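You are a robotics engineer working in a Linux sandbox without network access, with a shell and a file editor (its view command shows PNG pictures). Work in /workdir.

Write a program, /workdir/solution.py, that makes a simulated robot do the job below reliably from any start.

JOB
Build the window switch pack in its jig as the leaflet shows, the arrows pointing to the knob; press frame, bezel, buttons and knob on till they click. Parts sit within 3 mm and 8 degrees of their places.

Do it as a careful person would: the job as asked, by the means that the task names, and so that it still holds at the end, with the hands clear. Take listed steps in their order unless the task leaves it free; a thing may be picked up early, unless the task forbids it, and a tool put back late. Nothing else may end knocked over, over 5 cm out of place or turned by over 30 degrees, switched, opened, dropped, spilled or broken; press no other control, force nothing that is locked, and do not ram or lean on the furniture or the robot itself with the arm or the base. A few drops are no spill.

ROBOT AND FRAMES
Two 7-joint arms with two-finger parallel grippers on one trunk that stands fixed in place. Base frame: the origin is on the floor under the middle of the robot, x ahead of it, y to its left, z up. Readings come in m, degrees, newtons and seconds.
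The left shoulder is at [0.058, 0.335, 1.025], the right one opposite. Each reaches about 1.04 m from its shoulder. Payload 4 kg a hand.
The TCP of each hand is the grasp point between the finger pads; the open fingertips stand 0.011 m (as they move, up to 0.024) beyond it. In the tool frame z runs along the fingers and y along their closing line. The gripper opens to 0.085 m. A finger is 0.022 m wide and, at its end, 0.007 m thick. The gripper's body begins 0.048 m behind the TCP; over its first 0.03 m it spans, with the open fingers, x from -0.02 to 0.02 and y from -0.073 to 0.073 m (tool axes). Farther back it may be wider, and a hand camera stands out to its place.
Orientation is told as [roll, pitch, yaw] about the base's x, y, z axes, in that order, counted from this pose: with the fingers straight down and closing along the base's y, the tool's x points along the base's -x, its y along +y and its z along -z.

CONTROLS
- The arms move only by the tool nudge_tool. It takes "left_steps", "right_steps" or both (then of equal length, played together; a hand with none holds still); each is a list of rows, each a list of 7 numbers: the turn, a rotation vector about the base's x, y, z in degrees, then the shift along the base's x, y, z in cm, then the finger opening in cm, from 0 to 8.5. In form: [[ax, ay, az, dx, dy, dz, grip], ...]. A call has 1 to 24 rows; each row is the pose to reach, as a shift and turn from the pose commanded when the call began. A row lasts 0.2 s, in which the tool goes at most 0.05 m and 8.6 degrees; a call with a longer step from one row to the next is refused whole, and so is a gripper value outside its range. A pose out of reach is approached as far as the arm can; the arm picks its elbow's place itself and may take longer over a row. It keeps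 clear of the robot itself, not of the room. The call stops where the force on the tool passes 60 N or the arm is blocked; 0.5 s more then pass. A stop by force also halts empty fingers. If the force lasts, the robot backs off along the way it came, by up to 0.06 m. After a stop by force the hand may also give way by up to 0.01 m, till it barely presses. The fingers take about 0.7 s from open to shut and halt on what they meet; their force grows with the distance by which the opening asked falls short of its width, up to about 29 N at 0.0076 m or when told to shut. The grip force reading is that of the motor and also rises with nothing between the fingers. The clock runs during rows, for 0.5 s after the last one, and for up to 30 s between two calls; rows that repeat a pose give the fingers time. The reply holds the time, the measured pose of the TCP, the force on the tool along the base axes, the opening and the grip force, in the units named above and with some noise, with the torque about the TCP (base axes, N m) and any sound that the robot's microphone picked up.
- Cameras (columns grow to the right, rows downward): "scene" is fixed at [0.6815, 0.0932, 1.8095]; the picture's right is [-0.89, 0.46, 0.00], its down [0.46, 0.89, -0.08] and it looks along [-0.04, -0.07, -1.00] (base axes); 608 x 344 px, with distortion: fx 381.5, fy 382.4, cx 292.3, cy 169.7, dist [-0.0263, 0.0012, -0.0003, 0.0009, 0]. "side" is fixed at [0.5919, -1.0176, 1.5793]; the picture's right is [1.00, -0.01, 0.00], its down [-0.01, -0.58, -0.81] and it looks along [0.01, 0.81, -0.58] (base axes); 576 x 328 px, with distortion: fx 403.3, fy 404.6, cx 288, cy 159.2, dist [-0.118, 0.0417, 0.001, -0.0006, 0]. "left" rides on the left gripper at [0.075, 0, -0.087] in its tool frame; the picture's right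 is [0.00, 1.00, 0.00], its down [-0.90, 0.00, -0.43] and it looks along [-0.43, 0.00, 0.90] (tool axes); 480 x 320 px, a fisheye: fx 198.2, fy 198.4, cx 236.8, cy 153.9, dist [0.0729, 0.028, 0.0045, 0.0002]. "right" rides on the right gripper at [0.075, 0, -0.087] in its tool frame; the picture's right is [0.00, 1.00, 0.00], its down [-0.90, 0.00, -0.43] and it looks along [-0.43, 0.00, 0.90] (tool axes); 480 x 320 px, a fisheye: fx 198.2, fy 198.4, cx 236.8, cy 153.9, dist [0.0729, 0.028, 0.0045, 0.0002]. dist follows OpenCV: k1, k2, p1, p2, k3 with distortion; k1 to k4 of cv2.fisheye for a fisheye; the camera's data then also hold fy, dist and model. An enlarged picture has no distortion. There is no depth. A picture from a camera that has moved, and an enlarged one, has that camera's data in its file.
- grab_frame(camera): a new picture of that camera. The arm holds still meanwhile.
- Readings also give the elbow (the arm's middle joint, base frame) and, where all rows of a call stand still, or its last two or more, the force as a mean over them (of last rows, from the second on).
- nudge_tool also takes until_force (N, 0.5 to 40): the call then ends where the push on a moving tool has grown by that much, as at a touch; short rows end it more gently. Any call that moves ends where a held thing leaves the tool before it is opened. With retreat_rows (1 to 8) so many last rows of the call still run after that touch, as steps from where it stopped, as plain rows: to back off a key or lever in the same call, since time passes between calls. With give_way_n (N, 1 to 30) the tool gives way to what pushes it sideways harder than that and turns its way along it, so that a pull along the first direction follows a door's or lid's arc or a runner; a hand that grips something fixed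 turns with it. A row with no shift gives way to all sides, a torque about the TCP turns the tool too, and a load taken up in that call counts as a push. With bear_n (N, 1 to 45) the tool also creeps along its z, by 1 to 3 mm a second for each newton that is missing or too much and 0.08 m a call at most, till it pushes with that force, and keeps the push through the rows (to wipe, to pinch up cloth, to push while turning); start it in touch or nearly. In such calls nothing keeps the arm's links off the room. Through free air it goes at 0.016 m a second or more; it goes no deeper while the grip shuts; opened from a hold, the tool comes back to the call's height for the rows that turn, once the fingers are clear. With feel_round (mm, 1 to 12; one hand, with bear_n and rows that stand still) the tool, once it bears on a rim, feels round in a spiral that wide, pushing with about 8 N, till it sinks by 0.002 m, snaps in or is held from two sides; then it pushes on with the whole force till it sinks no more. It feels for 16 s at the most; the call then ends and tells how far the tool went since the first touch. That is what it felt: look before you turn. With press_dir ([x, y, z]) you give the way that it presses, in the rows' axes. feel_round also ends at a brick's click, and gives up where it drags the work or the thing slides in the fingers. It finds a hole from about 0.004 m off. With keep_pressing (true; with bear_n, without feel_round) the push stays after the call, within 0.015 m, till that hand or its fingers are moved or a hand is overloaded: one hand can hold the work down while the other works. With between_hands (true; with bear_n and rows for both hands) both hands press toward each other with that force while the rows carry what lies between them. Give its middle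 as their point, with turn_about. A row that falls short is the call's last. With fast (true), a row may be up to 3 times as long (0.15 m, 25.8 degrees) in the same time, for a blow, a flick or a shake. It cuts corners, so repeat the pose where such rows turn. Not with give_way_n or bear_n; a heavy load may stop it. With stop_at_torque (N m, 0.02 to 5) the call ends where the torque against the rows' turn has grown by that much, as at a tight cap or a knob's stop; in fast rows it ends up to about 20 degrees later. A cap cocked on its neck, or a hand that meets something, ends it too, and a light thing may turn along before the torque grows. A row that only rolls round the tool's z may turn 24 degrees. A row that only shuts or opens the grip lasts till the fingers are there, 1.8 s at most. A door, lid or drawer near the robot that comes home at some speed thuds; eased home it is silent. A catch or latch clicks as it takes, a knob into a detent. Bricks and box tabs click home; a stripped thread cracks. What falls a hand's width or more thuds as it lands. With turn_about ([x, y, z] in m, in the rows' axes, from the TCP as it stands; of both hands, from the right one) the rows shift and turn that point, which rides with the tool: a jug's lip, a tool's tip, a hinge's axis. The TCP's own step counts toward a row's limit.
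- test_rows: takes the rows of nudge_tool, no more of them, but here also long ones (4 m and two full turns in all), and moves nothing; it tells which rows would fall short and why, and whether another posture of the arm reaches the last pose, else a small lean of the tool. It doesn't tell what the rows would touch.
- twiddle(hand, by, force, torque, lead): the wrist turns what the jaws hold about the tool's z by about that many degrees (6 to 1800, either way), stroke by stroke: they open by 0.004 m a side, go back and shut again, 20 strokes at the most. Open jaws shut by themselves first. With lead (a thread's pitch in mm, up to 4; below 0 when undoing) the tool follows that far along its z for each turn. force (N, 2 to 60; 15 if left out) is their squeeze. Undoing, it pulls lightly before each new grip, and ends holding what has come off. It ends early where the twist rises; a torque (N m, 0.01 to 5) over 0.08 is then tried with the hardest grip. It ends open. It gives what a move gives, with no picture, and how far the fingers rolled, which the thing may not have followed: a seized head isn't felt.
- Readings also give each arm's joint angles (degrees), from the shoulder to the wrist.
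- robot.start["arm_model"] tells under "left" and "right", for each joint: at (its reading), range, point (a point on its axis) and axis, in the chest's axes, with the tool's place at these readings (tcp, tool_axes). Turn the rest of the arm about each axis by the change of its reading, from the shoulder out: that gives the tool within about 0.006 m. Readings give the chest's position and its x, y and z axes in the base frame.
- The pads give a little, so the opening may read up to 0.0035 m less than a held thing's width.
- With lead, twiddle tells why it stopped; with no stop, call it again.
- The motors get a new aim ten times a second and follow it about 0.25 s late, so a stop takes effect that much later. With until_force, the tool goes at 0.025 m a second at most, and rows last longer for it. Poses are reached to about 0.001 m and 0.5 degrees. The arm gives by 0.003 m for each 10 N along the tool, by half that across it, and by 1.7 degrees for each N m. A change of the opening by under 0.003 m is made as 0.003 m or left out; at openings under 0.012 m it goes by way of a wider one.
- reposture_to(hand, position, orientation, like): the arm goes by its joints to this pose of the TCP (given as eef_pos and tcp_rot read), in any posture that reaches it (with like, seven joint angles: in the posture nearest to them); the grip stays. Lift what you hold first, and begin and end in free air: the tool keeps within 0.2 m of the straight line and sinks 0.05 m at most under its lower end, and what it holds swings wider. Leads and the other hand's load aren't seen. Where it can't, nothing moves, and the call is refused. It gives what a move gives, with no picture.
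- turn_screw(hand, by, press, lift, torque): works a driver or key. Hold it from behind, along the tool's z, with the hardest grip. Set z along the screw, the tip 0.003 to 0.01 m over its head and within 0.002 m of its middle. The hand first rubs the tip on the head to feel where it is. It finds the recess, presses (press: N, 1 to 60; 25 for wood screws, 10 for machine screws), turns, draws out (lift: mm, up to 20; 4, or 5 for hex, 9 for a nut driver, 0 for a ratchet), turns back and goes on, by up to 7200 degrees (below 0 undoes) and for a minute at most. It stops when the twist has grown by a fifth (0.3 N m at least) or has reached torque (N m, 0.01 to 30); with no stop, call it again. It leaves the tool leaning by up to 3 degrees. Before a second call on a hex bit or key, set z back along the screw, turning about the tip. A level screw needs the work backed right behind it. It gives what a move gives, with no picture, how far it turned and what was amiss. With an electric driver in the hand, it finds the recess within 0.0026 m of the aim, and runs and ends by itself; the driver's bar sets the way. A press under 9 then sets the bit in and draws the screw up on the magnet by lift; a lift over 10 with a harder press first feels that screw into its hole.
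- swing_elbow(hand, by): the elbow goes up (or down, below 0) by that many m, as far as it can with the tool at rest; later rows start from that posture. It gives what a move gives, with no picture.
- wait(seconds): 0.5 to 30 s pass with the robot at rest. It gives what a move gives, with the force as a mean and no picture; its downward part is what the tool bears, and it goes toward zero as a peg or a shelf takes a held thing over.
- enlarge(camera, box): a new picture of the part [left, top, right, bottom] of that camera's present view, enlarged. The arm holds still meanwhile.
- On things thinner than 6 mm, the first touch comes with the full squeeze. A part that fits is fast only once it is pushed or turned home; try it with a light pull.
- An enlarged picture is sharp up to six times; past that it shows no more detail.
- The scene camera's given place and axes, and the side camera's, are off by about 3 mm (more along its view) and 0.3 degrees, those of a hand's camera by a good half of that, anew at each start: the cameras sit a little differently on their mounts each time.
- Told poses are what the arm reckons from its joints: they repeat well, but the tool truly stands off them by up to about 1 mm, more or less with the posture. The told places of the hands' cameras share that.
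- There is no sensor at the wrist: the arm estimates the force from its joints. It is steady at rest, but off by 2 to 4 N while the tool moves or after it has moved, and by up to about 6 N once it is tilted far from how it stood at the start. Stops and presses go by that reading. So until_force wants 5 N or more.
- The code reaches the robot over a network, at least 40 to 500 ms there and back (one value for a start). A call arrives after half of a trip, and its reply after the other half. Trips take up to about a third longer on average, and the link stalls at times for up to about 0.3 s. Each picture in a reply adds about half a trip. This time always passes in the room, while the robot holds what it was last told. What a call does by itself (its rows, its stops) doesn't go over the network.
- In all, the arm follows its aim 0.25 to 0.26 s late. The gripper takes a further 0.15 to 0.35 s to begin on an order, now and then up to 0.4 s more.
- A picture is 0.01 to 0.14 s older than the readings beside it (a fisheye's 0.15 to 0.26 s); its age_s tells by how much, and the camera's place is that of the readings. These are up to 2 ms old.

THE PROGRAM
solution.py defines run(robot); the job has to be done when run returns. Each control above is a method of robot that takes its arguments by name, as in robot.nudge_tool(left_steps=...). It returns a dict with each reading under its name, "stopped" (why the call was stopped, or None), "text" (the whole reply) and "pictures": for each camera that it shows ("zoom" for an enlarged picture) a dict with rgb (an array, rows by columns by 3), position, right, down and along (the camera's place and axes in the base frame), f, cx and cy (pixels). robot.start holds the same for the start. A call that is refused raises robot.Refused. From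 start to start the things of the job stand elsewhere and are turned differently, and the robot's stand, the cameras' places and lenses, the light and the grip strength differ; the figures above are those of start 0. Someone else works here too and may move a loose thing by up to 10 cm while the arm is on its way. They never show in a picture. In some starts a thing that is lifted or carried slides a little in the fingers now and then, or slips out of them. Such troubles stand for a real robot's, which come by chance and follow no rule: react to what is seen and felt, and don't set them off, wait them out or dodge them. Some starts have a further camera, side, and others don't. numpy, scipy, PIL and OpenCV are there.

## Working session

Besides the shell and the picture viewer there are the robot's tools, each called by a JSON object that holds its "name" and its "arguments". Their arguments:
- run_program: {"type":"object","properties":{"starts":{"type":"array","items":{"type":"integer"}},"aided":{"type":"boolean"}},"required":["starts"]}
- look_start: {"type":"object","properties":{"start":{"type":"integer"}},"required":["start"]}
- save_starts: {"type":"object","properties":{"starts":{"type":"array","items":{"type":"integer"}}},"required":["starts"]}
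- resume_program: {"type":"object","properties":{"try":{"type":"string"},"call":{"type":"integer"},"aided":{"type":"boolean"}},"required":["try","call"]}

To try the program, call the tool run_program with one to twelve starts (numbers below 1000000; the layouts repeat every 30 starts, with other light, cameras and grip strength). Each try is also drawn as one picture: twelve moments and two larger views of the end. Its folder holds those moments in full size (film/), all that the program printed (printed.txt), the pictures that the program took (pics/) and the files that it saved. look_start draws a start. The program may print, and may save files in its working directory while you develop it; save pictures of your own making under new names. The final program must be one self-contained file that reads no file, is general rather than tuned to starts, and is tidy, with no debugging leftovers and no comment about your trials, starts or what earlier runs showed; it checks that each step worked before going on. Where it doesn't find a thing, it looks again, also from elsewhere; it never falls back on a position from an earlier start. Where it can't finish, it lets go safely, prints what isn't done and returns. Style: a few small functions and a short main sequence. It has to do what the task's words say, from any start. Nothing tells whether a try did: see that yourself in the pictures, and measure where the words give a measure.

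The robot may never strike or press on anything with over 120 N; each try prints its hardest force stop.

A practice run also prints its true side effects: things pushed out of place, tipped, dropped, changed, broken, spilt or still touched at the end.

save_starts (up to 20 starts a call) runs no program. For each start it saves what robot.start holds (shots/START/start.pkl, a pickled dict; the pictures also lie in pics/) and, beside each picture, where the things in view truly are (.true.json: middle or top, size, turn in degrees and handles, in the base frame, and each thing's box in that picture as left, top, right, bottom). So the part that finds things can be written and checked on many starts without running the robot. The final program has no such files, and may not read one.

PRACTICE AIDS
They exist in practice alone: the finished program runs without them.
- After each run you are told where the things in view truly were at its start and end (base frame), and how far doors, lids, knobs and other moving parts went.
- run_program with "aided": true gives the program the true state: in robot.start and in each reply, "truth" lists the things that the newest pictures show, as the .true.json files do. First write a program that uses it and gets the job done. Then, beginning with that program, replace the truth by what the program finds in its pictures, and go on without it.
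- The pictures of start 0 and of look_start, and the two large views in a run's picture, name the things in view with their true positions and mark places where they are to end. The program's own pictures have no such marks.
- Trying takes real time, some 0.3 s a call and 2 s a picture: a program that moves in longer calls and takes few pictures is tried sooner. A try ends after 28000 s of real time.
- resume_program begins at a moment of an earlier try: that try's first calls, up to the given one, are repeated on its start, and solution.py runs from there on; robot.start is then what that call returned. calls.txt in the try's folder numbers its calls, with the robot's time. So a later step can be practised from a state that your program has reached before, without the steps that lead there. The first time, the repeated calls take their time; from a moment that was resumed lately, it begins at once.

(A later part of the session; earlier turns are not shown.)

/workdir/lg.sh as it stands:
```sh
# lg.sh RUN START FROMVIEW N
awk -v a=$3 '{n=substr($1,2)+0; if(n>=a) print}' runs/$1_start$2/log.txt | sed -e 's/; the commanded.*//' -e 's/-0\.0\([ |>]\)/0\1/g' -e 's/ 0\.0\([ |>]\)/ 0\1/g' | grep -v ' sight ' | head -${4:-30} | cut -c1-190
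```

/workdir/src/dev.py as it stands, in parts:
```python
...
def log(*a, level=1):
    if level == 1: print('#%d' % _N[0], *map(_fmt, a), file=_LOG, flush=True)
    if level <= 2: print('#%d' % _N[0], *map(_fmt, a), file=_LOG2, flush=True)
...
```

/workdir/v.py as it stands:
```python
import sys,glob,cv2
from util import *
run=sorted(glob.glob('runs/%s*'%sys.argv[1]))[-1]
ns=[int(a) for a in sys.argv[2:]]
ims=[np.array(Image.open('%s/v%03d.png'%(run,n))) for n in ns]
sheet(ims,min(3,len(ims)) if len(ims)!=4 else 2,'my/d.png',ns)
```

{"name": "run_program", "arguments": {"starts": [116,104,102,103]}}

```text
start 116: the program ran to its end; ended at 2840 s after 1584 calls; force stops 1, the hardest at 60 N; side effects: none; picture: runs/021_start116/film.png
truly, at the start (base frame, m): black base shell middle [0.833, 0.168, 0.734], turned -90.0 degrees; green circuit board middle [0.745, 0.234, 0.74], turned -105.0 degrees; grey keypad middle [0.668, 0.256, 0.737], turned -105.0 degrees; yellow pusher middle [0.589, 0.318, 0.736], turned -100.0 degrees; yellow pusher middle [0.584, 0.288, 0.736], turned -100.0 degrees; yellow pusher middle [0.579, 0.259, 0.736], turned -100.0 degrees; yellow pusher middle [0.573, 0.229, 0.736], turned -100.0 degrees; yellow pusher middle [0.568, 0.2, 0.736], turned -100.0 degrees; yellow pusher middle [0.562, 0.17, 0.736], turned -100.0 degrees; white guide frame middle [0.698, -0.214, 0.741], turned -95.0 degrees; silver bezel middle [0.83, -0.144, 0.726], turned -85.0 degrees; red lock button middle [0.549, -0.058, 0.73], turned -87.0 degrees; green unlock button middle [0.559, -0.12, 0.73], turned -69.0 degrees; black window button middle [0.631, 0.1, 0.73], turned -124.0 degrees; black window button middle [0.572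, 0.026, 0.73], turned -53.0 degrees; black window button middle [0.589, -0.017, 0.73], turned -118.0 degrees
truly, at the end (base frame, m): black base shell middle [0.715, 0.038, 0.744], turned -90.0 degrees; green circuit board middle [0.715, 0.044, 0.752], turned -90.0 degrees; grey keypad middle [0.715, 0.065, 0.751], turned -90.0 degrees; yellow pusher middle [0.726, 0.104, 0.767], turned -103.0 degrees; yellow pusher middle [0.704, 0.103, 0.767], turned -103.0 degrees; yellow pusher middle [0.727, 0.065, 0.767], turned -102.0 degrees; yellow pusher middle [0.704, 0.065, 0.767], turned -103.0 degrees; yellow pusher middle [0.727, 0.028, 0.767], turned -101.0 degrees; yellow pusher middle [0.704, 0.028, 0.767], turned 44.0 degrees; white guide frame middle [0.715, 0.045, 0.761], turned -90.0 degrees; silver bezel middle [0.715, 0.045, 0.766], turned -90.0 degrees; red lock button middle [0.704, 0.103, 0.774], turned 90.0 degrees; green unlock button middle [0.727, 0.103, 0.774], turned 90.0 degrees; black window button middle [0.704, 0.027, 0.774], turned -90.0 degrees; black window button middle [0.727, 0.027, 0.774], turned -90.0 degrees; black window button middle [0.704, 0.065, 0.774], turned -90.0 degrees
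Not done: knob (the jaws don't hold the knob)

start 104: the program ran to its end; ended at 4997 s after 2996 calls; force stops 0; side effects: none; picture: runs/021_start104/film.png
truly, at the start (base frame, m): black base shell middle [0.826, 0.245, 0.734], turned -90.0 degrees; green circuit board middle [0.742, 0.258, 0.74], turned -105.0 degrees; grey keypad middle [0.665, 0.28, 0.737], turned -105.0 degrees; yellow pusher middle [0.549, 0.312, 0.736], turned -91.0 degrees; yellow pusher middle [0.548, 0.282, 0.736], turned -91.0 degrees; yellow pusher middle [0.548, 0.252, 0.736], turned -91.0 degrees; yellow pusher middle [0.547, 0.222, 0.736], turned -91.0 degrees; yellow pusher middle [0.546, 0.192, 0.736], turned -91.0 degrees; yellow pusher middle [0.546, 0.162, 0.736], turned -91.0 degrees; white guide frame middle [0.694, -0.2, 0.741], turned -101.0 degrees; silver bezel middle [0.814, -0.138, 0.726], turned -83.0 degrees; red lock button middle [0.542, -0.017, 0.73], turned -43.0 degrees; green unlock button middle [0.602, -0.224, 0.73], turned -119.0 degrees; black window button middle [0.608, 0.105, 0.73], turned -88.0 degrees; black window button middle [0.653, 0.132, 0.73], turned -52.0 degrees; black window button middle [0.655, -0.057, 0.73], turned -115.0 degrees
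truly, at the end (base frame, m): black base shell middle [0.715, 0.038, 0.744], turned -90.0 degrees; green circuit board middle [0.716, 0.044, 0.752], turned -90.0 degrees; grey keypad middle [0.715, 0.065, 0.751], turned -90.0 degrees; yellow pusher middle [0.704, 0.027, 0.767], turned -84.0 degrees; yellow pusher middle [0.727, 0.065, 0.767], turned -98.0 degrees; white guide frame middle [0.715, 0.045, 0.761], turned -90.0 degrees; silver bezel middle [0.715, 0.045, 0.766], turned -90.0 degrees; red lock button middle [0.704, 0.103, 0.774], turned 90.0 degrees; green unlock button middle [0.727, 0.103, 0.774], turned -90.0 degrees; black window button middle [0.727, 0.065, 0.774], turned -90.0 degrees; black window button middle [0.704, 0.065, 0.774], turned -90.0 degrees; black window button middle [0.727, 0.027, 0.774], turned -90.0 degrees; black window button middle [0.596, -0.031, 0.73], turned -176.0 degrees; round mirror knob middle [0.547, -0.149, 0.728], turned -68.0 degrees; red plug middle [0.555, -0.372, 0.726], turned 0.0 degrees; red test lead middle [0.578, -0.489, 0.722]
Not done: window button, knob (a part slipped out of the left hand)

start 102: the program ran to its end; ended at 2600 s after 1393 calls; force stops 0; side effects: none; picture: runs/021_start102/film.png
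truly, at the start (base frame, m): black base shell middle [0.811, 0.184, 0.734], turned -94.0 degrees; green circuit board middle [0.734, 0.292, 0.74], turned -94.0 degrees; grey keypad middle [0.654, 0.298, 0.737], turned -94.0 degrees; white guide frame middle [0.704, -0.179, 0.741], turned -81.0 degrees; silver bezel middle [0.815, -0.14, 0.726], turned -92.0 degrees; red lock button middle [0.59, -0.158, 0.73], turned -116.0 degrees; green unlock button middle [0.559, -0.11, 0.73], turned -89.0 degrees; black window button middle [0.626, 0.084, 0.73], turned -119.0 degrees; black window button middle [0.637, 0.024, 0.73], turned -101.0 degrees; black window button middle [0.578, -0.032, 0.73], turned -108.0 degrees; black window button middle [0.539, -0.036, 0.73], turned -81.0 degrees; round mirror knob middle [0.54, -0.237, 0.728], turned -66.0 degrees; pusher holder middle [0.55, 0.15, 0.726], turned -87.0 degrees; board rest middle [0.694, 0.296, 0.727], turned -94.0 degrees; red plug middle [0.555, -0.372, 0.726], turned 0.0 degrees
truly, at the end (base frame, m): black base shell middle [0.715, 0.038, 0.744], turned -90.0 degrees; green circuit board middle [0.715, 0.044, 0.752], turned -90.0 degrees; grey keypad middle [0.715, 0.065, 0.751], turned -90.0 degrees; white guide frame middle [0.715, 0.045, 0.761], turned -90.0 degrees; silver bezel middle [0.715, 0.045, 0.766], turned -90.0 degrees; red lock button middle [0.704, 0.103, 0.774], turned 90.0 degrees; green unlock button middle [0.727, 0.103, 0.774], turned -90.0 degrees; black window button middle [0.704, 0.027, 0.774], turned -90.0 degrees; black window button middle [0.704, 0.065, 0.774], turned -90.0 degrees; black window button middle [0.727, 0.027, 0.774], turned -90.0 degrees; black window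 button middle [0.727, 0.065, 0.774], turned -90.0 degrees; round mirror knob middle [0.715, -0.011, 0.78], turned -66.0 degrees; red plug middle [0.555, -0.372, 0.726], turned 0.0 degrees; red test lead middle [0.578, -0.489, 0.722]; red plug middle [0.601, -0.372, 0.726], turned 0.0 degrees; board rest middle [0.694, 0.296, 0.727], turned -94.0 degrees

start 103: the program ran to its end; ended at 3585 s after 1827 calls; force stops 0; side effects: none; picture: runs/021_start103/film.png
truly, at the start (base frame, m): black base shell middle [0.814, 0.235, 0.734], turned -99.0 degrees; green circuit board middle [0.724, 0.254, 0.74], turned -87.0 degrees; grey keypad middle [0.644, 0.25, 0.737], turned -87.0 degrees; yellow pusher middle [0.565, 0.262, 0.736], turned -91.0 degrees; yellow pusher middle [0.564, 0.232, 0.736], turned -91.0 degrees; yellow pusher middle [0.564, 0.202, 0.736], turned -91.0 degrees; yellow pusher middle [0.563, 0.172, 0.736], turned -91.0 degrees; yellow pusher middle [0.563, 0.142, 0.736], turned -91.0 degrees; yellow pusher middle [0.562, 0.112, 0.736], turned -91.0 degrees; white guide frame middle [0.687, -0.205, 0.741], turned -101.0 degrees; silver bezel middle [0.824, -0.083, 0.726], turned -86.0 degrees; red lock button middle [0.61, -0.13, 0.73], turned -56.0 degrees; green unlock button middle [0.54, -0.08, 0.73], turned -100.0 degrees; black window button middle [0.645, 0.021, 0.73], turned -77.0 degrees; black window button middle [0.568, -0.02, 0.73], turned -88.0 degrees; black window button middle [0.715, -0.086, 0.73], turned -107.0 degrees
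truly, at the end (base frame, m): black base shell middle [0.715, 0.038, 0.744], turned -90.0 degrees; green circuit board middle [0.715, 0.044, 0.752], turned -90.0 degrees; grey keypad middle [0.715, 0.066, 0.751], turned -90.0 degrees; yellow pusher middle [0.704, 0.028, 0.767], turned 64.0 degrees; yellow pusher middle [0.704, 0.065, 0.767], turned -93.0 degrees; yellow pusher middle [0.727, 0.028, 0.767], turned -93.0 degrees; white guide frame middle [0.715, 0.045, 0.761], turned -90.0 degrees; silver bezel middle [0.715, 0.045, 0.766], turned -90.0 degrees; red lock button middle [0.704, 0.103, 0.774], turned -89.0 degrees; green unlock button middle [0.727, 0.103, 0.774], turned -90.0 degrees; black window button middle [0.704, 0.065, 0.774], turned -90.0 degrees; black window button middle [0.727, 0.065, 0.774], turned -90.0 degrees; black window button middle [0.719, -0.123, 0.73], turned -103.0 degrees; black window button middle [0.727, 0.027, 0.774], turned -90.0 degrees; round mirror knob middle [0.558, -0.175, 0.728], turned -61.0 degrees; red plug middle [0.555, -0.372, 0.726], turned 0.0 degrees
Not done: window button, knob (the window button is not to be found)
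```

```bash
cd /workdir && for s in 116 102; do echo "### $s"; grep -nE "TROUBLE|examined|shift|!|reposture|set down| move |END" runs/021_start$s/log.txt | sed -e 's/; the commanded.*//' -e 's/-0\.0\([ |>]\)/0\1/g' -e 's/ 0\.0\([ |>]\)/ 0\1/g' | cut -d: -f2- | cut -c1-200; done
```

```text
### 116
#0 reposture right <449.5 -450.2 980.6|175.6 -0.2 38.9> [-34.50 4.40 -10.00 121.30 -17.40 32.60 37.50] None
#0 reposture left <450.5 449.9 980.3|175.5 0.1 39.1> [-36.10 4.60 -11.70 121.30 -17.80 32.50 37.90] None
#14    move left [828.73 175.99 845.00] [-0.73 0.31 -57.60] 0.00 {} stopped in row 1 (left hand): the held thing left the tool
#14 TROUBLE a part slipped out of the left hand
#19 reposture left <450.1 450.3 980.3|-175.7 0.3 -38.8> [-37.90 4.70 -13.60 121.20 -16.80 32.50 37.20] None
#19 examined shell 2 <832.3 174.6 719.9|0 0 -89.1> <832.8 174.9 720.4|-0.2 0.5 -88.8> [-0.00 -0.01 1.00] 0.92
#66 TROUBLE DROPPED ON PURPOSE pusher
#72 reposture left <450.0 450.7 980.4|-175.7 0.3 -38.8> [-40.50 4.90 -16.30 121.10 -16.40 32.40 36.80] None
#72 examined pusher 3 <657.0 18.5 719.9|0.0 0 0.0> <655.7 1.0 725.5|-38.0 -106.5 -108.3> [0.59 0.81 -0.00] 0.86
#73 shift right <655.7 1.0 725.5|-67.1 70.7 67.1> [-1.00 -0.00 -0.00] <653.3 -60.0 724.4|127.2 0.1 -127.2> [-1.00 0.00 -0.00]
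#73 set down <640.0 -63.1 747.6|-113.4 -113.5 -25.1> 25.00 [-0.20 -0.43 1.17] [0.00 -1.10 1.70] 26.80
#75 reposture right <450.4 -449.9 981.1|175.6 0.2 38.9> [-40.50 4.80 -16.60 121.10 -16.10 32.30 36.40] None
#75 examined pusher 2 <653.3 -60.0 719.9|127.2 0.1 -127.2> <652.8 -59.5 723.8|-1.4 -90.4 0.3> [1.00 -0.02 -0.01] 1.00
#76 shift right <652.8 -59.5 723.8|-127.3 0.8 126.5> [-1.00 -0.00 -0.01] <671.5 -126.6 724.4|-110.4 29.5 110.4> [-1.00 0.00 -0.00]
#76 set down <658.5 -122.7 747.6|-142.5 -82.4 -31.6> 25.00 [0.03 0.36 -1.23] [0.60 -1.10 2.40] 26.80
#78 reposture right <450.9 -449.8 979.8|-175.6 0 -39.2> [-38.60 4.80 -14.30 121.30 -17.40 32.20 37.60] None
#78 examined pusher 2 <671.5 -126.6 719.9|-110.4 29.5 110.4> <649.2 -111.6 723.6|-57.1 89.8 -95.0> [0.10 -1.00 0.00] 1.00
#79 shift right <672.1 -125.2 723.6|-24.0 -87.7 -24.0> [1.00 0.00 -0.00] <620.0 -80.0 719.9|0.0 0 -89.9> [0.00 0.00 1.00]
#79 set down <620.0 -98.7 748.0|-110.5 110.3 29.6> -30.00 [0.48 -0.24 0.35] [1.60 -0.20 1.50] 8.80
#81 reposture right <450.1 -449.9 979.9|-175.5 -0.2 -39.1> [-42.10 5.00 -18.00 121.10 -16.60 32.30 37.00] None
#81 examined pusher 2 <620.0 -80.0 719.9|0.0 0 -89.9> <620.0 -78.2 719.6|-0.1 0 103.4> [-0.00 -0.00 1.00] 1.00
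#87 shift right <830.4 -144.2 719.9|0 0 -85.0> [0.00 -0.00 1.00] <730.0 -160.0 719.9|0.0 0 -89.9> [0.00 0.00 1.00]
#88 set down <725.7 -159.0 748.6|-175.7 -0.1 -39.0> 25.00 [1.27 0.21 -0.66] [-0.10 -2.70 4.80] 14.10
#98 TROUBLE DROPPED ON PURPOSE green button
#103 reposture left <450.2 450.5 980.3|175.6 -0.3 39.1> [-40.50 4.80 -16.20 121.10 -16.90 32.40 37.40] None
#103 examined green button 2 <597.0 113.0 719.9|0.0 0 0.0> <596.5 122.3 730.0|89.9 14.1 12.2> [-0.02 1.00 -0.01] 0.89
#104 shift left <596.5 122.3 730.0|89.9 14.1 12.2> [-0.02 1.00 -0.01] <560.0 90.5 729.4|90.0 0.1 0.1> [-0.00 1.00 0.00]
#104 set down <560.0 90.2 749.0|124.8 -124.6 5.4> 5.00 [0.21 0.35 0.69] [-2.20 0.60 1.70] 22.00
#106 reposture left <450.2 450.3 980.3|-175.5 -0.1 -38.9> [-40.50 4.80 -16.60 121.20 -16.00 32.10 36.10] None
#106 examined green button 2 <560.0 90.5 719.9|90.0 0.1 0.1> <560.2 90.2 729.6|89.6 1.0 0.4> [-0.01 1.00 0.01] 0.81
#107 shift right <560.2 90.2 729.6|-1.4 126.6 -127.4> [0.01 -1.00 0.01] <620.0 -60.0 719.9|0.0 0 0.1> [0.00 0.00 1.00]
#107 set down <620.0 -78.5 743.1|-90.7 -90.8 -52.3> 60.00 [-0.32 -0.04 0.13] [2.50 -3.30 0.40] 22.00
#109 reposture right <450.1 -450.0 979.5|-175.5 0 -39.4> [-41.20 4.80 -17.10 121.40 -16.90 31.90 37.20] None
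#109 examined green button 2 <620.0 -60.0 719.9|0.0 0 0.1> <619.3 -58.9 719.1|1.5 0.2 0.2> [-0.00 0.03 1.00] 0.84
#116 TROUBLE DROPPED ON PURPOSE red button
#121 reposture left <449.6 449.7 980.3|-175.6 0.4 -39.1> [-40.70 4.70 -16.70 121.30 -16.30 32.10 36.60] None
#121 examined red button 2 <619.5 81.5 719.9|0.0 0 0.0> <619.3 80.9 741.3|52.1 168.6 5.2> [-0.04 0.07 -1.00] 0.81
#122 shift left <619.3 80.9 741.3|52.1 168.6 5.2> [-0.04 0.07 -1.00] <560.0 90.5 729.4|-0.1 127.2 -127.2> [-0.00 -1.00 0.00]
#122 set down <560.0 97.5 743.1|90.8 -90.7 52.4> 60.00 [0.22 -0.06 -0.27] [-0.20 0.30 -0.30] 22.40
#124 reposture left <449.7 450.2 980.2|175.4 -0.3 38.9> [-41.10 4.90 -16.70 121.10 -17.00 32.50 37.50] None
#124 examined red button 2 <560.0 90.5 719.9|-0.1 127.2 -127.2> <560.9 90.0 729.8|89.7 -0.7 -0.4> [0.00 1.00 0.00] 0.84
#125 shift left <560.9 90.0 729.8|89.7 -0.7 -0.4> [0.00 1.00 0.00] <620.0 60.0 719.9|0.0 0 60.1> [0.00 0.00 1.00]
#125 set down <604.0 69.2 743.1|139.4 -37.2 80.5> 60.00 [0.50 0.09 0.73] [-2.10 -1.70 0.10] 22.00
#127 examined red button 2 <620.0 60.0 719.9|0.0 0 60.1> <630.5 54.8 732.8|59.5 -99.0 -84.3> [-0.02 0.98 -0.17] 0.66
#128 shift left <630.5 54.8 732.8|-88.7 -53.3 42.8> [0.02 -0.98 -0.17] <580.0 89.5 729.4|-90.0 -0.1 0.1> [-0.00 -1.00 0.00]
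#128 set down <580.0 103.3 750.5|113.5 -113.4 25.2> 25.00 [0.60 -0.06 3.68] [-0.40 0.30 0.50] 22.00
#130 reposture left <449.7 449.8 979.8|175.4 0.2 39.4> [-39.10 4.70 -14.60 121.50 -17.70 32.10 37.80] None
#130 examined red button 2 <580.0 89.5 719.9|-90.0 -0.1 0.1> <579.8 102.3 721.5|-1.5 0.4 -0.2> [-0.01 -0.03 1.00] 0.77
#144 TROUBLE DROPPED ON PURPOSE window button
#149 reposture left <450.2 450.2 980.2|-175.7 -0.2 -39.1> [-39.90 4.80 -15.80 121.30 -16.60 32.10 36.80] None
#149 examined window button 2 <625.5 234.5 719.9|0.0 0 0.0> <619.2 237.4 729.6|103.7 -13.4 132.3> [0.97 -0.00 0.24] 0.97
#160 shift left <619.2 237.4 729.6|103.7 -13.4 132.3> [0.97 -0.00 0.24] <620.0 140.0 719.9|0 0 -119.9> [0.00 0.00 1.00]
#160 set down <611.5 125.3 743.1|-116.9 -67.6 -67.5> 60.00 [0.17 -0.89 2.22] [-2.60 0.30 0.10] 20.90
#162 reposture left <450.6 449.6 979.7|175.7 -0.3 38.8> [-39.50 4.90 -15.50 121.10 -16.60 32.40 36.90] None
#162 examined window button 2 <620.0 140.0 719.9|0 0 -119.9> <611.3 146.0 731.2|107.7 -24.7 110.2> [1.00 0.07 0.04] 0.82
#163 shift left <611.3 146.0 731.2|107.7 -24.7 110.2> [1.00 0.07 0.04] <610.5 100.0 730.9|0.1 -90.0 0.1> [1.00 0.00 0.00]
#163 set down <600.0 103.3 753.5|113.5 -113.4 25.2> 25.00 [0.20 0.64 1.67] [0.80 0.70 0.40] 21.10
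#165 reposture left <449.8 450.2 980.0|-175.6 0.1 -39.1> [-40.50 4.70 -16.30 121.40 -16.70 32.10 37.00] None
#165 examined window button 2 <610.5 100.0 719.9|0.1 -90.0 0.1> <611.2 99.6 732.1|-126.6 -3.4 123.1> [-1.00 -0.07 -0.03] 0.71
#166 shift left <611.2 99.6 732.1|-126.6 -3.4 123.1> [-1.00 -0.07 -0.03] <640.0 140.0 719.9|0.0 0 -89.9> [0.00 0.00 1.00]
#166 set down <640.0 152.1 747.9|110.3 110.5 -29.6> -30.00 [-0.08 -0.23 0.59] [-0.70 2.00 1.00] 18.70
#166 ! short left <640.1 233.9 845.0|94.2 -94.2 49.0> <639.6 216.0 844.8|136.0 -61.3 48.5> -90.00 55.00 [-44.50 97.50 -105.80 99.70 -88.30 -64.20 175.40]
#166 reposture left <639.6 233.7 920.1|94.3 -94.0 49.0> [-42.70 76.80 -77.40 68.70 18.30 66.90 81.40] None
#168 reposture left <450.1 450.4 979.7|175.5 -0.2 39.2> [-39.90 4.80 -15.40 121.30 -17.50 32.20 37.90] None
#168 examined window button 2 <640.0 140.0 719.9|0.0 0 -89.9> <640.7 139.7 721.1|1.7 -0.6 -91.3> [-0.01 0.03 1.00] 0.76
#175 TROUBLE DROPPED ON PURPOSE knob
#180 reposture left <450.5 450.5 980.5|-175.6 0.4 -38.8> [-39.10 4.80 -15.10 121.00 -16.30 32.50 36.60] None
#180 examined knob 2 <750.0 287.0 719.9|0.0 0 0.0> <749.9 285.4 742.1|168.7 35.7 22.6> [0.23 0.16 -0.96] 0.22
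#182 reposture left <450.3 449.8 980.0|175.4 -0.4 39.2> [-39.10 4.80 -14.60 121.30 -17.70 32.30 38.20] None
#182 examined knob 2 <673.5 288.5 719.9|0.0 0 0.0> <671.7 287.9 721.1|-18.9 -175.0 -5.7> [0.07 0.06 -1.00] 0.20
#183 ! short right <492.0 -288.1 845.0|129.1 -60.2 67.2> <521.3 -365.2 845.7|-153.0 -18.6 -79.8> -50.00 55.00 [-70.10 89.00 -84.40 144.90 -33.10 -64.20 104.00]
#183 reposture right <491.8 -288.5 919.9|129.1 -60.3 67.2> [87.20 54.20 73.40 124.20 7.80 21.50 -87.50] None
#184 examined knob 2 <553.5 -361.0 719.9|0.0 0 0.0> <577.1 -375.6 681.0|-12.7 -100.3 9.1> [0.95 -0.23 -0.19] 0.36
#185 examined knob 1 <942.0 131.0 719.9|0.0 0 0.0> <922.2 127.3 771.8|53.6 136.8 2.6> [-0.50 0.23 -0.84] 0.55
#188 examined knob 2 <718.5 -35.5 719.9|0.0 0 0.0> <707.1 -32.9 760.4|63.6 -89.1 78.0> [0.94 -0.32 -0.13] 0.61
#189 shift right <707.1 -32.9 760.4|74.3 -74.8 65.4> [0.99 -0.00 -0.13] <640.0 -60.0 719.9|0.0 0 -89.9> [0.00 0.00 1.00]
#189 TROUBLE the jaws don't hold the knob
#194 reposture left <450.8 450.8 979.9|175.5 -0.2 39.2> [-37.80 4.80 -13.20 121.30 -17.90 32.30 38.40] None
#194 examined knob 2 <750.0 287.0 719.9|0.0 0 0.0> <751.2 294.8 723.2|-117.4 40.9 -120.7> [0.91 -0.41 -0.03] 0.29
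#196 reposture left <450.6 450.1 979.9|175.7 -0.3 38.9> [-40.30 5.00 -16.20 121.00 -16.50 32.30 36.90] None
#196 examined knob 2 <673.5 288.5 719.9|0.0 0 0.0> <672.1 278.3 721.8|-120.3 2.5 -16.6> [0.19 -0.85 -0.49] 0.28
#198 reposture left <450.6 450.1 980.3|175.6 0 39.1> [-38.90 4.80 -14.50 121.20 -17.30 32.40 37.60] None
#198 examined knob 2 <684.0 71.0 719.9|0.0 0 0.0> <677.6 64.2 744.1|-95.8 47.9 -94.2> [0.59 -0.81 -0.01] 0.52
#199 ! short right <490.5 -288.1 845.0|129.1 -60.2 67.2> <520.3 -369.5 845.0|-151.4 -22.9 -78.6> -50.00 55.00 [-13.60 43.50 19.30 144.90 -131.90 69.10 175.30]
#199 reposture right <490.2 -287.9 920.4|129.0 -60.2 67.3> [87.90 54.80 74.40 124.40 5.60 21.60 -85.30] None
#200 examined knob 2 <552.0 -361.0 719.9|0.0 0 0.0> <563.7 -357.5 723.9|-22.5 -89.4 16.4> [0.91 -0.42 -0.03] 0.31
#203 examined knob 2 <717.0 -35.5 719.9|0.0 0 0.0> <707.6 -32.4 758.8|80.2 -66.1 57.6> [0.97 0.19 -0.13] 0.51
#206 reposture left <449.6 450.3 980.0|-175.5 -0.4 -39.1> [-40.10 4.70 -16.30 121.40 -16.00 32.00 35.90] None
#206 examined knob 3 <690.0 17.0 719.9|0.0 0 0.0> <695.0 28.9 795.5|116.1 -131.6 2.9> [0.08 0.03 -1.00] 0.37
#211 reposture right <450.1 -450.0 979.8|-175.6 0 -39.2> [-35.00 4.50 -10.30 121.50 -18.30 32.30 38.70] None
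#211 examined knob 2 <747.0 -479.5 719.9|0.0 0 0.0> <752.3 -490.5 751.6|-74.5 158.4 8.3> [-0.12 0.05 -0.99] 0.46
#213 reposture right <449.6 -450.1 980.1|175.5 -0.2 39.1> [-39.60 4.60 -15.60 121.40 -16.40 32.00 36.40] None
#213 examined knob 2 <748.5 -430.0 719.9|0.0 0 0.0> <754.3 -449.4 744.4|-90.8 129.4 -19.8> [-0.15 -0.40 -0.91] 0.44
#216 reposture right <449.7 -450.0 980.1|-175.6 -0.3 -39.3> [-40.90 4.80 -16.60 121.40 -16.90 32.10 37.40] None
#216 examined knob 2 <694.5 -14.5 719.9|0.0 0 0.0> <702.5 -44.2 754.2|-88.4 -30.2 -34.6> [0.66 -0.75 -0.03] 0.53
#219 reposture left <450.8 450.4 980.4|-175.6 0 -38.9> [-40.20 4.90 -16.30 121.10 -16.20 32.20 36.30] None
#219 examined knob 3 <693.0 48.5 719.9|0.0 0 0.0> <709.4 67.7 794.4|164.1 15.1 33.7> [0.37 0.23 -0.90] 0.33
#223 reposture left <450.2 450.0 980.4|175.7 -0.3 38.9> [-40.50 4.90 -16.40 121.10 -16.60 32.50 37.00] None
#223 examined knob 3 <711.0 75.5 719.9|0.0 0 0.0> <702.4 68.6 791.9|110.5 26.6 113.1> [0.89 0.46 0.02] 0.38
#226 reposture left <450.3 450.1 980.6|-175.4 -0.3 -39.0> [-38.00 4.60 -14.00 121.30 -16.50 32.10 36.40] None
#226 examined knob 3 <718.5 180.5 719.9|0.0 0 0.0> <720.9 185.5 732.9|143.1 74.6 25.7> [0.14 0.39 -0.91] 0.20
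#228 examined knob 1 <480.0 465.5 719.9|0.0 0 0.0> <500.2 448.0 780.6|-94.1 -94.7 -48.5> [0.81 -0.00 -0.58] 0.58
#230 examined knob 2 <532.5 480.5 719.9|0.0 0 0.0> <531.6 457.8 785.5|-94.4 -99.9 -47.7> [0.78 0.04 -0.63] 0.21
#232 examined knob 1 <931.5 243.5 719.9|0.0 0 0.0> <957.2 253.7 739.5|58.2 -67.3 66.1> [0.99 -0.00 0.13] 0.63
#233 shift left <957.2 253.7 739.5|69.5 60.2 -79.0> [-0.99 -0.00 0.13] <648.0 140.0 730.8|127.2 0.1 -127.2> [-1.00 0.00 -0.00]
#233    move left [948.35 249.75 801.87] [3.15 1.05 30.43] 24.00 {} stopped in row 2 (left hand): the force on the tool passed its limit at 60 N (the readings are from after the stop)
#233 TROUBLE the left hand was stopped on its way
#236 shift left <957.2 253.7 739.5|69.5 60.2 -79.0> [-0.99 -0.00 0.13] <648.0 140.0 730.8|127.2 0.1 -127.2> [-1.00 0.00 -0.00]
#236 ! short left <948.3 249.8 801.9|160.2 -7.9 57.5> <950.1 250.4 807.9|159.4 -7.8 58.8> -2.24 40.00 [-2.70 73.40 -15.20 38.30 2.30 29.20 7.50]
#236 TROUBLE the left hand falls short
#236 ! short left <950.1 250.4 837.9|159.4 -7.8 58.8> <949.2 250.6 832.4|159.9 -7.9 57.8> -1.90 41.03 [-2.30 71.60 -14.60 36.90 2.30 32.80 6.70]
#236 TROUBLE the left hand falls short
#239 shift left <957.2 253.7 739.5|69.5 60.2 -79.0> [-0.99 -0.00 0.13] <648.0 140.0 730.8|127.2 0.1 -127.2> [-1.00 0.00 -0.00]
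#239 ! short left <948.3 249.8 785.9|160.2 -7.9 57.5> <949.4 250.7 793.6|159.8 -8.2 58.2> -2.24 40.00 [1.70 73.60 0.30 38.40 -21.10 29.60 19.00]
#239 TROUBLE the left hand falls short
#239 ! short left <949.4 250.7 823.6|159.8 -8.2 58.2> <948.1 249.4 815.9|160.2 -8.1 57.1> -2.40 40.59 [2.00 71.90 1.40 37.40 -20.50 32.90 17.20]
#239 TROUBLE the left hand falls short
#244 reposture left <450.3 449.8 979.9|175.5 -0.3 39.2> [-39.70 4.80 -15.40 121.40 -17.40 32.10 37.90] None
#244 examined knob 2 <750.0 287.0 719.9|0.0 0 0.0> <764.1 291.4 726.0|148.7 -89.5 -27.5> [-0.23 0.22 -0.95] 0.28
#245 examined knob 1 <958.5 -38.5 719.9|0.0 0 0.0> <930.5 -26.7 799.7|-90.4 35.4 -149.2> [0.84 -0.35 0.41] 0.63
#246 shift left <930.5 -26.7 799.7|88.5 -15.8 136.1> [0.91 0.00 0.41] <720.0 -112.0 730.8|69.3 -69.2 69.3> [1.00 0.00 0.00]
#246 TROUBLE the jaws don't hold the knob
#246 END 17
### 102
#0 reposture right <450.0 -450.1 980.6|175.6 -0.1 38.6> [-30.20 4.30 -5.70 121.30 -17.60 32.80 37.60] None
#0 reposture left <449.9 449.9 980.1|-175.7 0 -38.8> [-31.80 4.40 -7.30 121.40 -17.80 32.50 37.80] None
#29 TROUBLE the fingers don't get down beside the guide frame
#34 reposture right <450.0 -450.2 980.3|-175.7 0.3 -38.9> [-40.80 4.90 -16.70 121.10 -16.30 32.30 36.40] None
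#34 examined guide frame 2 <645.2 -192.8 719.7|0.0 0 -81.4> <645.2 -193.0 720.4|0.1 -0.2 -81.4> [0.00 0.00 1.00] 0.91
#46 TROUBLE DROPPED ON PURPOSE pusher
#51 reposture left <450.2 450.2 980.5|-175.4 0.1 -39.2> [-40.60 4.60 -16.70 121.40 -16.30 31.90 36.50] None
#51 examined pusher 2 <634.5 144.5 719.7|0.0 0 0.0> <631.2 146.9 725.1|108.4 -35.7 111.6> [1.00 -0.07 0.01] 0.89
#64 TROUBLE DROPPED ON PURPOSE pusher
#69 reposture left <449.6 450.6 980.2|175.7 -0.3 39.1> [-38.50 4.70 -14.20 121.30 -17.10 32.40 37.60] None
#69 examined pusher 2 <646.5 80.0 719.7|0.0 0 0.0> <651.3 93.1 725.3|69.6 -59.7 36.2> [0.90 0.44 0.01] 0.98
#75 shift left <653.6 132.6 725.4|-25.7 -87.9 -25.5> [1.00 -0.00 -0.01] <580.0 20.0 719.7|0.0 0 89.9> [0.00 0.00 1.00]
#75 set down <580.0 38.7 747.7|110.5 110.3 -29.6> -30.00 [-0.13 -0.36 1.00] [1.10 -0.40 0.70] 8.60
#77 reposture left <450.4 450.3 980.1|-175.7 0.1 -38.9> [-40.30 4.90 -16.30 121.10 -16.30 32.30 36.60] None
#77 examined pusher 2 <580.0 20.0 719.7|0.0 0 89.9> <579.9 18.8 747.4|-70.5 -165.3 -0.2> [0.01 -0.00 -1.00] 0.97
#83 shift left <651.3 93.1 725.3|56.1 -76.4 56.4> [1.00 0.00 0.01] <653.3 140.0 724.2|-0.1 -90.0 -0.1> [1.00 0.00 0.00]
#83 TROUBLE DROPPED ON PURPOSE pusher
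#88 reposture left <450.4 450.3 980.1|175.6 0.3 39.3> [-41.00 4.90 -16.90 121.30 -16.70 32.10 36.80] None
#88 examined pusher 2 <633.0 138.5 719.7|0.0 0 0.0> <654.5 143.9 725.1|-7.9 -91.0 31.6> [0.91 -0.42 0.00] 0.99
#89 shift left <628.8 136.9 725.1|-119.3 -15.9 -119.0> [1.00 0.00 -0.00] <608.5 173.4 724.2|-110.5 -29.5 -110.5> [1.00 0.00 0.00]
#89 set down <618.5 182.7 747.4|142.4 -82.4 31.6> 25.00 [0.23 -0.26 0.92] [1.10 -0.60 1.50] 26.60
#91 reposture left <449.8 450.4 979.8|175.6 0.4 38.9> [-38.60 4.70 -14.30 121.30 -17.20 32.40 37.20] None
#91 examined pusher 2 <608.5 173.4 719.7|-110.5 -29.5 -110.5> <609.6 172.1 725.3|-110.2 -22.2 -106.0> [0.99 -0.12 -0.01] 0.98
#92 shift left <632.8 185.2 725.1|23.2 -87.4 23.3> [1.00 -0.00 0.01] <591.5 286.6 724.2|23.4 -87.8 23.4> [1.00 0.00 0.00]
#92 set down <578.5 282.7 747.4|142.4 -82.4 31.6> 25.00 [-0.17 0.14 1.52] [1.80 -0.70 2.20] 26.60
#94 reposture left <450.7 450.2 980.0|175.5 -0.3 39.2> [-41.30 4.90 -17.10 121.20 -16.80 32.20 37.20] None
#94 examined pusher 2 <591.5 286.6 719.7|23.4 -87.8 23.4> <591.7 286.6 724.5|-1.5 -93.5 47.7> [0.85 -0.52 0.00] 0.98
#95 shift left <568.6 273.5 724.5|-23.3 87.8 23.2> [-1.00 -0.00 -0.00] <560.0 320.0 719.7|0 0 -90.1> [0.00 0.00 1.00]
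#95 set down <560.0 343.5 742.8|90.6 -90.8 52.3> 60.00 [-0.04 0.59 0.25] [0.60 -1.30 1.00] 8.60
#96 ! short left <499.9 248.1 845.0|-129.1 -60.2 -67.2> <528.6 326.3 845.1|151.6 -22.1 78.6> 50.00 55.00 [-59.10 69.20 -65.30 144.80 -15.90 -54.80 73.90]
#96 reposture left <499.6 248.0 920.3|-129.1 -59.9 -67.0> [88.80 55.50 71.60 117.80 6.40 29.00 -88.50] None
#97 examined pusher 2 <560.0 320.0 719.7|0 0 -90.1> <559.6 320.6 720.9|0.2 -0.1 126.3> [0.00 0.00 1.00] 1.00
#103 shift right <815.2 -139.8 719.7|0 0 -91.9> [0.00 0.00 1.00] <730.0 -160.0 719.7|0 0 -90.1> [0.00 0.00 1.00]
#104 set down <725.7 -159.0 748.3|175.7 -0.2 39.0> 25.00 [-0.03 0.09 -0.11] [-1.80 -0.30 1.30] 14.00
#111 TROUBLE DROPPED ON PURPOSE green button
#116 reposture right <450.4 -450.2 979.6|175.6 0.1 39.1> [-40.10 4.80 -16.10 121.30 -16.50 32.10 36.70] None
#116 examined green button 2 <637.5 -193.0 719.7|0.0 0 0.0> <628.6 -197.0 730.2|-6.1 88.9 14.3> [-1.00 0.09 0.02] 0.81
#117 shift right <628.6 -197.0 730.2|-117.4 -8.1 -118.7> [1.00 -0.09 0.02] <605.2 -249.1 730.7|-46.8 -80.9 -46.8> [1.00 0.00 0.00]
#117 set down <597.2 -241.6 753.3|-164.0 -43.8 -36.4> 25.00 [-0.27 0.13 0.92] [-1.00 -3.40 0.40] 21.20
#119 reposture right <449.9 -450.3 980.0|175.5 0.2 39.4> [-40.80 4.80 -16.70 121.40 -16.70 31.90 37.20] None
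#119 examined green button 2 <605.2 -249.1 719.7|-46.8 -80.9 -46.8> <607.1 -248.8 730.7|-92.9 51.4 88.1> [-1.00 -0.04 -0.03] 0.80
#120 shift right <607.1 -248.8 730.7|-46.3 -83.6 -47.7> [1.00 0.04 -0.03] <660.0 -240.0 719.7|0 0 -90.1> [0.00 0.00 1.00]
#120 set down <660.0 -257.0 742.8|-90.8 -90.7 -52.4> 60.00 [0.23 -0.23 0.37] [-0.80 -0.20 1.80] 18.70
#122 reposture right <449.6 -450.8 980.0|-175.5 -0.2 -39.2> [-41.70 4.90 -17.20 121.30 -17.20 32.30 37.80] None
#122 examined green button 2 <660.0 -240.0 719.7|0 0 -90.1> <659.7 -241.5 720.5|0.2 1.6 88.4> [-0.02 0.02 1.00] 0.72
#129 TROUBLE DROPPED ON PURPOSE red button
#134 reposture right <450.3 -449.8 980.3|-175.6 -0.3 -39.3> [-41.00 4.90 -16.90 121.20 -16.80 32.10 37.10] None
#134 examined red button 2 <612.0 -107.5 719.7|0.0 0 0.0> <602.2 -103.5 730.2|119.4 -24.9 118.0> [1.00 -0.08 -0.02] 0.82
#135 shift right <602.2 -103.5 730.2|119.4 -24.9 118.0> [1.00 -0.08 -0.02] <549.5 -100.0 730.7|127.2 -0.1 127.2> [1.00 0.00 0.00]
#135 set down <560.0 -103.3 753.3|-113.5 -113.4 -25.2> 25.00 [0.21 0.26 -0.58] [1.60 -0.90 3.20] 21.20
#137 reposture right <450.3 -450.2 979.8|-175.6 -0.3 -39.1> [-40.70 4.90 -16.50 121.20 -16.80 32.30 37.30] None
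#137 examined red button 2 <549.5 -100.0 719.7|127.2 -0.1 127.2> <550.1 -100.1 730.1|123.9 4.0 125.8> [1.00 0.07 0.01] 0.78
#138 shift right <550.1 -100.1 730.1|123.9 4.0 125.8> [1.00 0.07 0.01] <549.5 -160.0 730.7|127.2 -0.1 127.2> [1.00 0.00 0.00]
#138 set down <560.0 -163.3 753.3|-113.5 -113.4 -25.2> 25.00 [-0.09 -0.34 0.62] [-0.40 -1.80 2.40] 20.90
#140 reposture right <450.1 -450.8 980.2|-175.6 -0.2 -39.1> [-41.00 4.90 -16.70 121.10 -16.90 32.40 37.40] None
#140 examined red button 2 <549.5 -160.0 719.7|127.2 -0.1 127.2> <549.9 -160.1 730.0|123.1 3.8 127.0> [1.00 0.07 0.03] 0.78
#141 shift right <549.9 -160.1 730.0|123.1 3.8 127.0> [1.00 0.07 0.03] <560.0 -100.0 719.7|0 0 -90.1> [0.00 0.00 1.00]
#141 set down <560.0 -117.0 742.8|-90.8 -90.7 -52.4> 60.00 [0.23 0.17 0.97] [-1.30 -1.30 3.50] 18.70
#143 reposture right <450.2 -449.4 980.5|175.6 0 39.4> [-39.90 4.60 -15.70 121.40 -17.00 32.00 37.10] None
#143 examined red button 2 <560.0 -100.0 719.7|0 0 -90.1> <561.0 -100.4 719.9|-0.7 -1.1 90.9> [0.00 -0.02 1.00] 0.72
#160 TROUBLE DROPPED ON PURPOSE window button
#165 reposture left <449.9 450.5 980.3|175.6 -0.2 39.3> [-39.60 4.70 -15.30 121.40 -17.10 32.20 37.50] None
#165 examined window button 2 <730.5 347.0 719.7|0.0 0 0.0> <737.4 362.5 722.3|10.9 120.4 -129.9> [-0.12 -0.99 0.07] 0.42
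#167 reposture left <450.5 449.8 980.4|-175.7 -0.2 -39.1> [-41.50 4.80 -17.70 121.20 -16.10 32.10 36.00] None
#167 examined window button 2 <660.0 330.5 719.7|0.0 0 0.0> <651.4 328.7 731.5|153.3 -6.6 -4.0> [-0.03 0.45 -0.89] 0.34
#169 reposture left <450.5 450.0 980.4|-175.6 0.2 -38.9> [-39.40 4.80 -15.40 121.10 -16.30 32.30 36.50] None
#169 examined window button 2 <729.0 45.5 719.7|0.0 0 0.0> <717.9 40.1 793.3|-47.7 169.3 -9.3> [-0.04 -0.12 -0.99] 0.80
#170 shift left <717.9 40.1 793.3|-47.7 169.3 -9.3> [-0.04 -0.12 -0.99] <640.0 40.0 740.7|89.9 -156.0 0> [0.00 0.00 -1.00]
#170 set down <635.9 42.6 757.0|159.9 -43.0 45.8> 32.00 [-0.15 -0.02 1.19] [0.60 -1.40 -0.80] 22.30
#172 reposture left <449.9 449.5 980.3|-175.5 0.1 -39.1> [-40.20 4.60 -16.40 121.40 -16.20 32.00 36.20] None
#172 examined window button 2 <640.0 40.0 719.7|89.9 -156.0 0> <638.3 40.8 741.6|87.9 -155.4 5.3> [0.05 -0.04 -1.00] 0.75
#178 shift left <638.3 40.8 741.6|87.9 -155.4 5.3> [0.05 -0.04 -1.00] <600.0 10.5 729.2|90.0 -0.1 -0.1> [-0.00 1.00 0.00]
#178 set down <600.0 12.6 747.7|110.5 110.3 -29.6> -30.00 [0.38 -0.03 1.45] [1.50 -0.30 0.40] 22.00
#180 reposture left <449.8 450.3 980.1|175.5 0.4 39.2> [-40.90 4.80 -16.60 121.30 -17.00 32.20 37.10] None
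#180 examined window button 2 <600.0 10.5 719.7|90.0 -0.1 -0.1> <601.0 9.9 729.2|3.4 126.1 -127.3> [-0.04 -1.00 0.01] 0.85
#181 shift right <601.0 9.9 729.2|3.4 126.1 -127.3> [-0.04 -1.00 0.01] <640.0 40.0 719.7|0 0 -90.1> [0.00 0.00 1.00]
#181 TROUBLE DROPPED ON PURPOSE window button
#186 reposture right <450.6 -450.6 980.7|-175.6 -0.5 -39.1> [-40.70 4.80 -16.50 121.10 -16.70 32.30 37.20] None
#186 examined window button 2 <612.0 -89.5 719.7|0.0 0 0.0> <619.9 -83.6 730.2|24.2 -86.6 17.7> [1.00 0.08 0.01] 0.81
#187 shift left <619.9 -83.6 730.2|24.2 -86.6 17.7> [1.00 0.08 0.01] <620.0 -40.0 719.7|0 0 -120.1> [0.00 0.00 1.00]
#187 set down <613.0 -52.3 747.7|-76.2 132.3 20.4> -30.00 [-0.15 -0.20 -0.18] [-1.20 -1.60 0.50] 18.70
#189 reposture right <449.7 -449.7 980.3|-175.5 0.1 -39.2> [-39.10 4.60 -14.70 121.40 -17.40 32.20 37.60] None
#189 examined window button 2 <620.0 -40.0 719.7|0 0 -120.1> <621.0 -40.6 719.9|1.8 -2.0 -119.9> [-0.01 0.04 1.00] 0.72
#199 END 18
```

```bash
cd /workdir
cat > ev.sh <<'E'
# ev.sh RUN START FROMVIEW N : events only
awk -v a=$3 '{n=substr($1,2)+0; if(n>=a) print}' runs/$1_start$2/log.txt | grep -E "TROUBLE|examined|shift|!| move |END" | sed -e 's/; the commanded.*//' -e 's/-0\.0\([ |>]\)/0\1/g' -e 's/|[-0-9. ]*>/>/g' -e 's/\([0-9][0-9]\)\.[0-9]*/\1/g' -e 's/stopped in row.*hand)://' | head -${4:-30} | cut -c1-150
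E
sh ev.sh 021 103 0 200 | tail -42; python3 v.py 021_start116 176
```

```text
#225 examined window button 2 <730 -29 719> <713 -24 745> [-0.99 0.09 -0.10] 0.69
#226 TROUBLE there is no way to get at the window button
#231 examined window button 2 <714 306 719> <720 302 726> [0.99 -0.01 -0.12] 0.43
#234 examined window button 3 <715 -121 719> <719 -121 740> [0.00 -0.04 -1.00] 0.54
#236 examined window button 2 <645 282 719> <640 298 733> [0.89 -0.30 -0.36] 0.41
#238 examined window button 2 <645 218 719> <637 231 742> [0.50 -0.87 -0.02] 0.18
#241 examined window button 2 <727 -31 719> <713 -24 747> [-0.02 -0.99 -0.13] 0.67
#242 TROUBLE there is no way to get at the window button
#247 examined window button 2 <714 306 719> <730 313 724> [-0.16 -0.89 -0.42] 0.29
#250 examined window button 3 <715 -122 719> <716 -131 730> [1.00 -0.04 -0.00] 0.53
#252 examined window button 2 <645 282 719> <644 299 730> [-0.92 -0.18 -0.36] 0.38
#255 examined window button 3 <687 65 719> <698 61 739> [-0.03 -0.97 -0.24] 0.54
#258 examined window button 2 <727 -31 719> <719 -23 744> [-0.98 0.00 -0.21] 0.59
#260 examined window button 2 <693 14 719> <717 37 778> [0.02 0.99 0.10] 0.48
#265 examined window button 2 <747 -478 719> <768 -484 740> [-0.94 -0.26 -0.21] 0.39
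#267 examined window button 2 <748 -431 719> <757 -438 739> [-0.98 0.16 -0.15] 0.48
#271 examined window button 3 <745 77 719> <715 70 782> [-0.15 0.99 -0.04] 0.47
#273 examined window button 2 <633 272 719> <637 285 736> [0.46 0.15 -0.87] 0.26
#276 examined window button 2 <685 189 719> <683 171 782> [-0.93 0.35 -0.10] 0.42
#279 examined window button 3 <711 120 719> <714 121 754> [-0.41 0.12 -0.90] 0.32
#282 examined window button 2 <730 317 719> <723 304 733> [-0.20 -0.97 -0.17] 0.48
#283 ! short left <435 258 845> <469 352 845> 50 55 [-83 86 -82 145 -43 -41 125]
#283 TROUBLE it found no way there; nothing moved
#288 examined window button 2 <714 306 719> <715 289 744> [-0.98 0.02 -0.20] 0.40
#291 examined window button 3 <715 -121 719> <719 -121 742> [0.02 0.05 -1.00] 0.51
#293 examined window button 2 <645 282 719> <644 301 733> [-0.02 0.93 -0.37] 0.42
#295 examined window button 2 <645 218 719> <638 235 730> [-0.03 -0.92 -0.39] 0.23
#298 examined window button 2 <718 -35 719> <705 -26 756> [0.18 -0.98 -0.13] 0.55
#300 examined window button 2 <693 14 719> <713 38 780> [-0.27 0.96 -0.02] 0.48
#304 examined window button 2 <720 -517 719> <731 -489 789> [0.23 0.97 -0.01] 0.53
#307 examined window button 2 <747 -430 719> <758 -438 739> [-0.98 0.09 -0.15] 0.46
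#309 examined window button 2 <747 -478 719> <757 -494 748> [0.43 0.17 -0.89] 0.39
#313 examined window button 3 <748 77 719> <728 70 794> [-0.10 0.12 -0.99] 0.39
#315 examined window button 2 <696 -19 719> <711 -22 745> [-0.42 0.89 -0.14] 0.56
#319 examined window button 3 <685 77 719> <703 89 783> [-0.98 0.11 -0.15] 0.35
#321 examined window button 2 <685 117 719> <698 120 731> [0.48 0.88 0.04] 0.53
#324 examined window button 2 <747 396 719> <718 427 740> [-0.16 0.99 -0.01] 0.19
#325 ! short left <442 269 845> <475 359 844> 50 55 [-83 87 -82 144 -41 -43 122]
#326 examined window button 2 <502 341 719> <479 356 748> [0.03 1.00 -0.01] 0.38
#329 examined window button 2 <825 411 719> <850 411 753> [0.90 0.39 -0.20] 0.35
#331 examined window button 2 <918 284 719> <913 270 731> [-0.94 -0.28 -0.21] 0.29
#331 END 16
```

View /workdir/my/d.png

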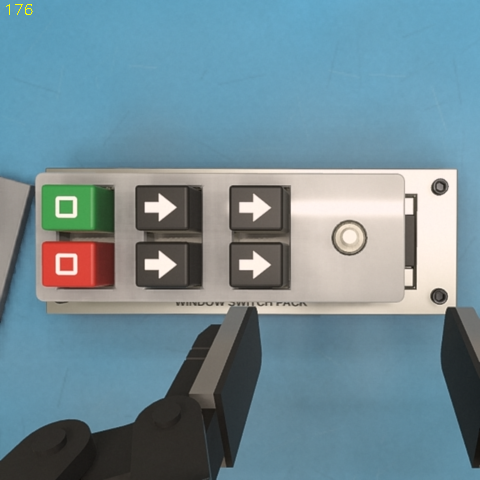

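```bash
cd /workdir && cp runs/021_start116/v178.png my/a.png; python3 v.py 021_start103 232 233 234; python3 -c "
from PIL import Image
print(Image.open('my/a.png').size)"
```

```text
(1186, 968)
```

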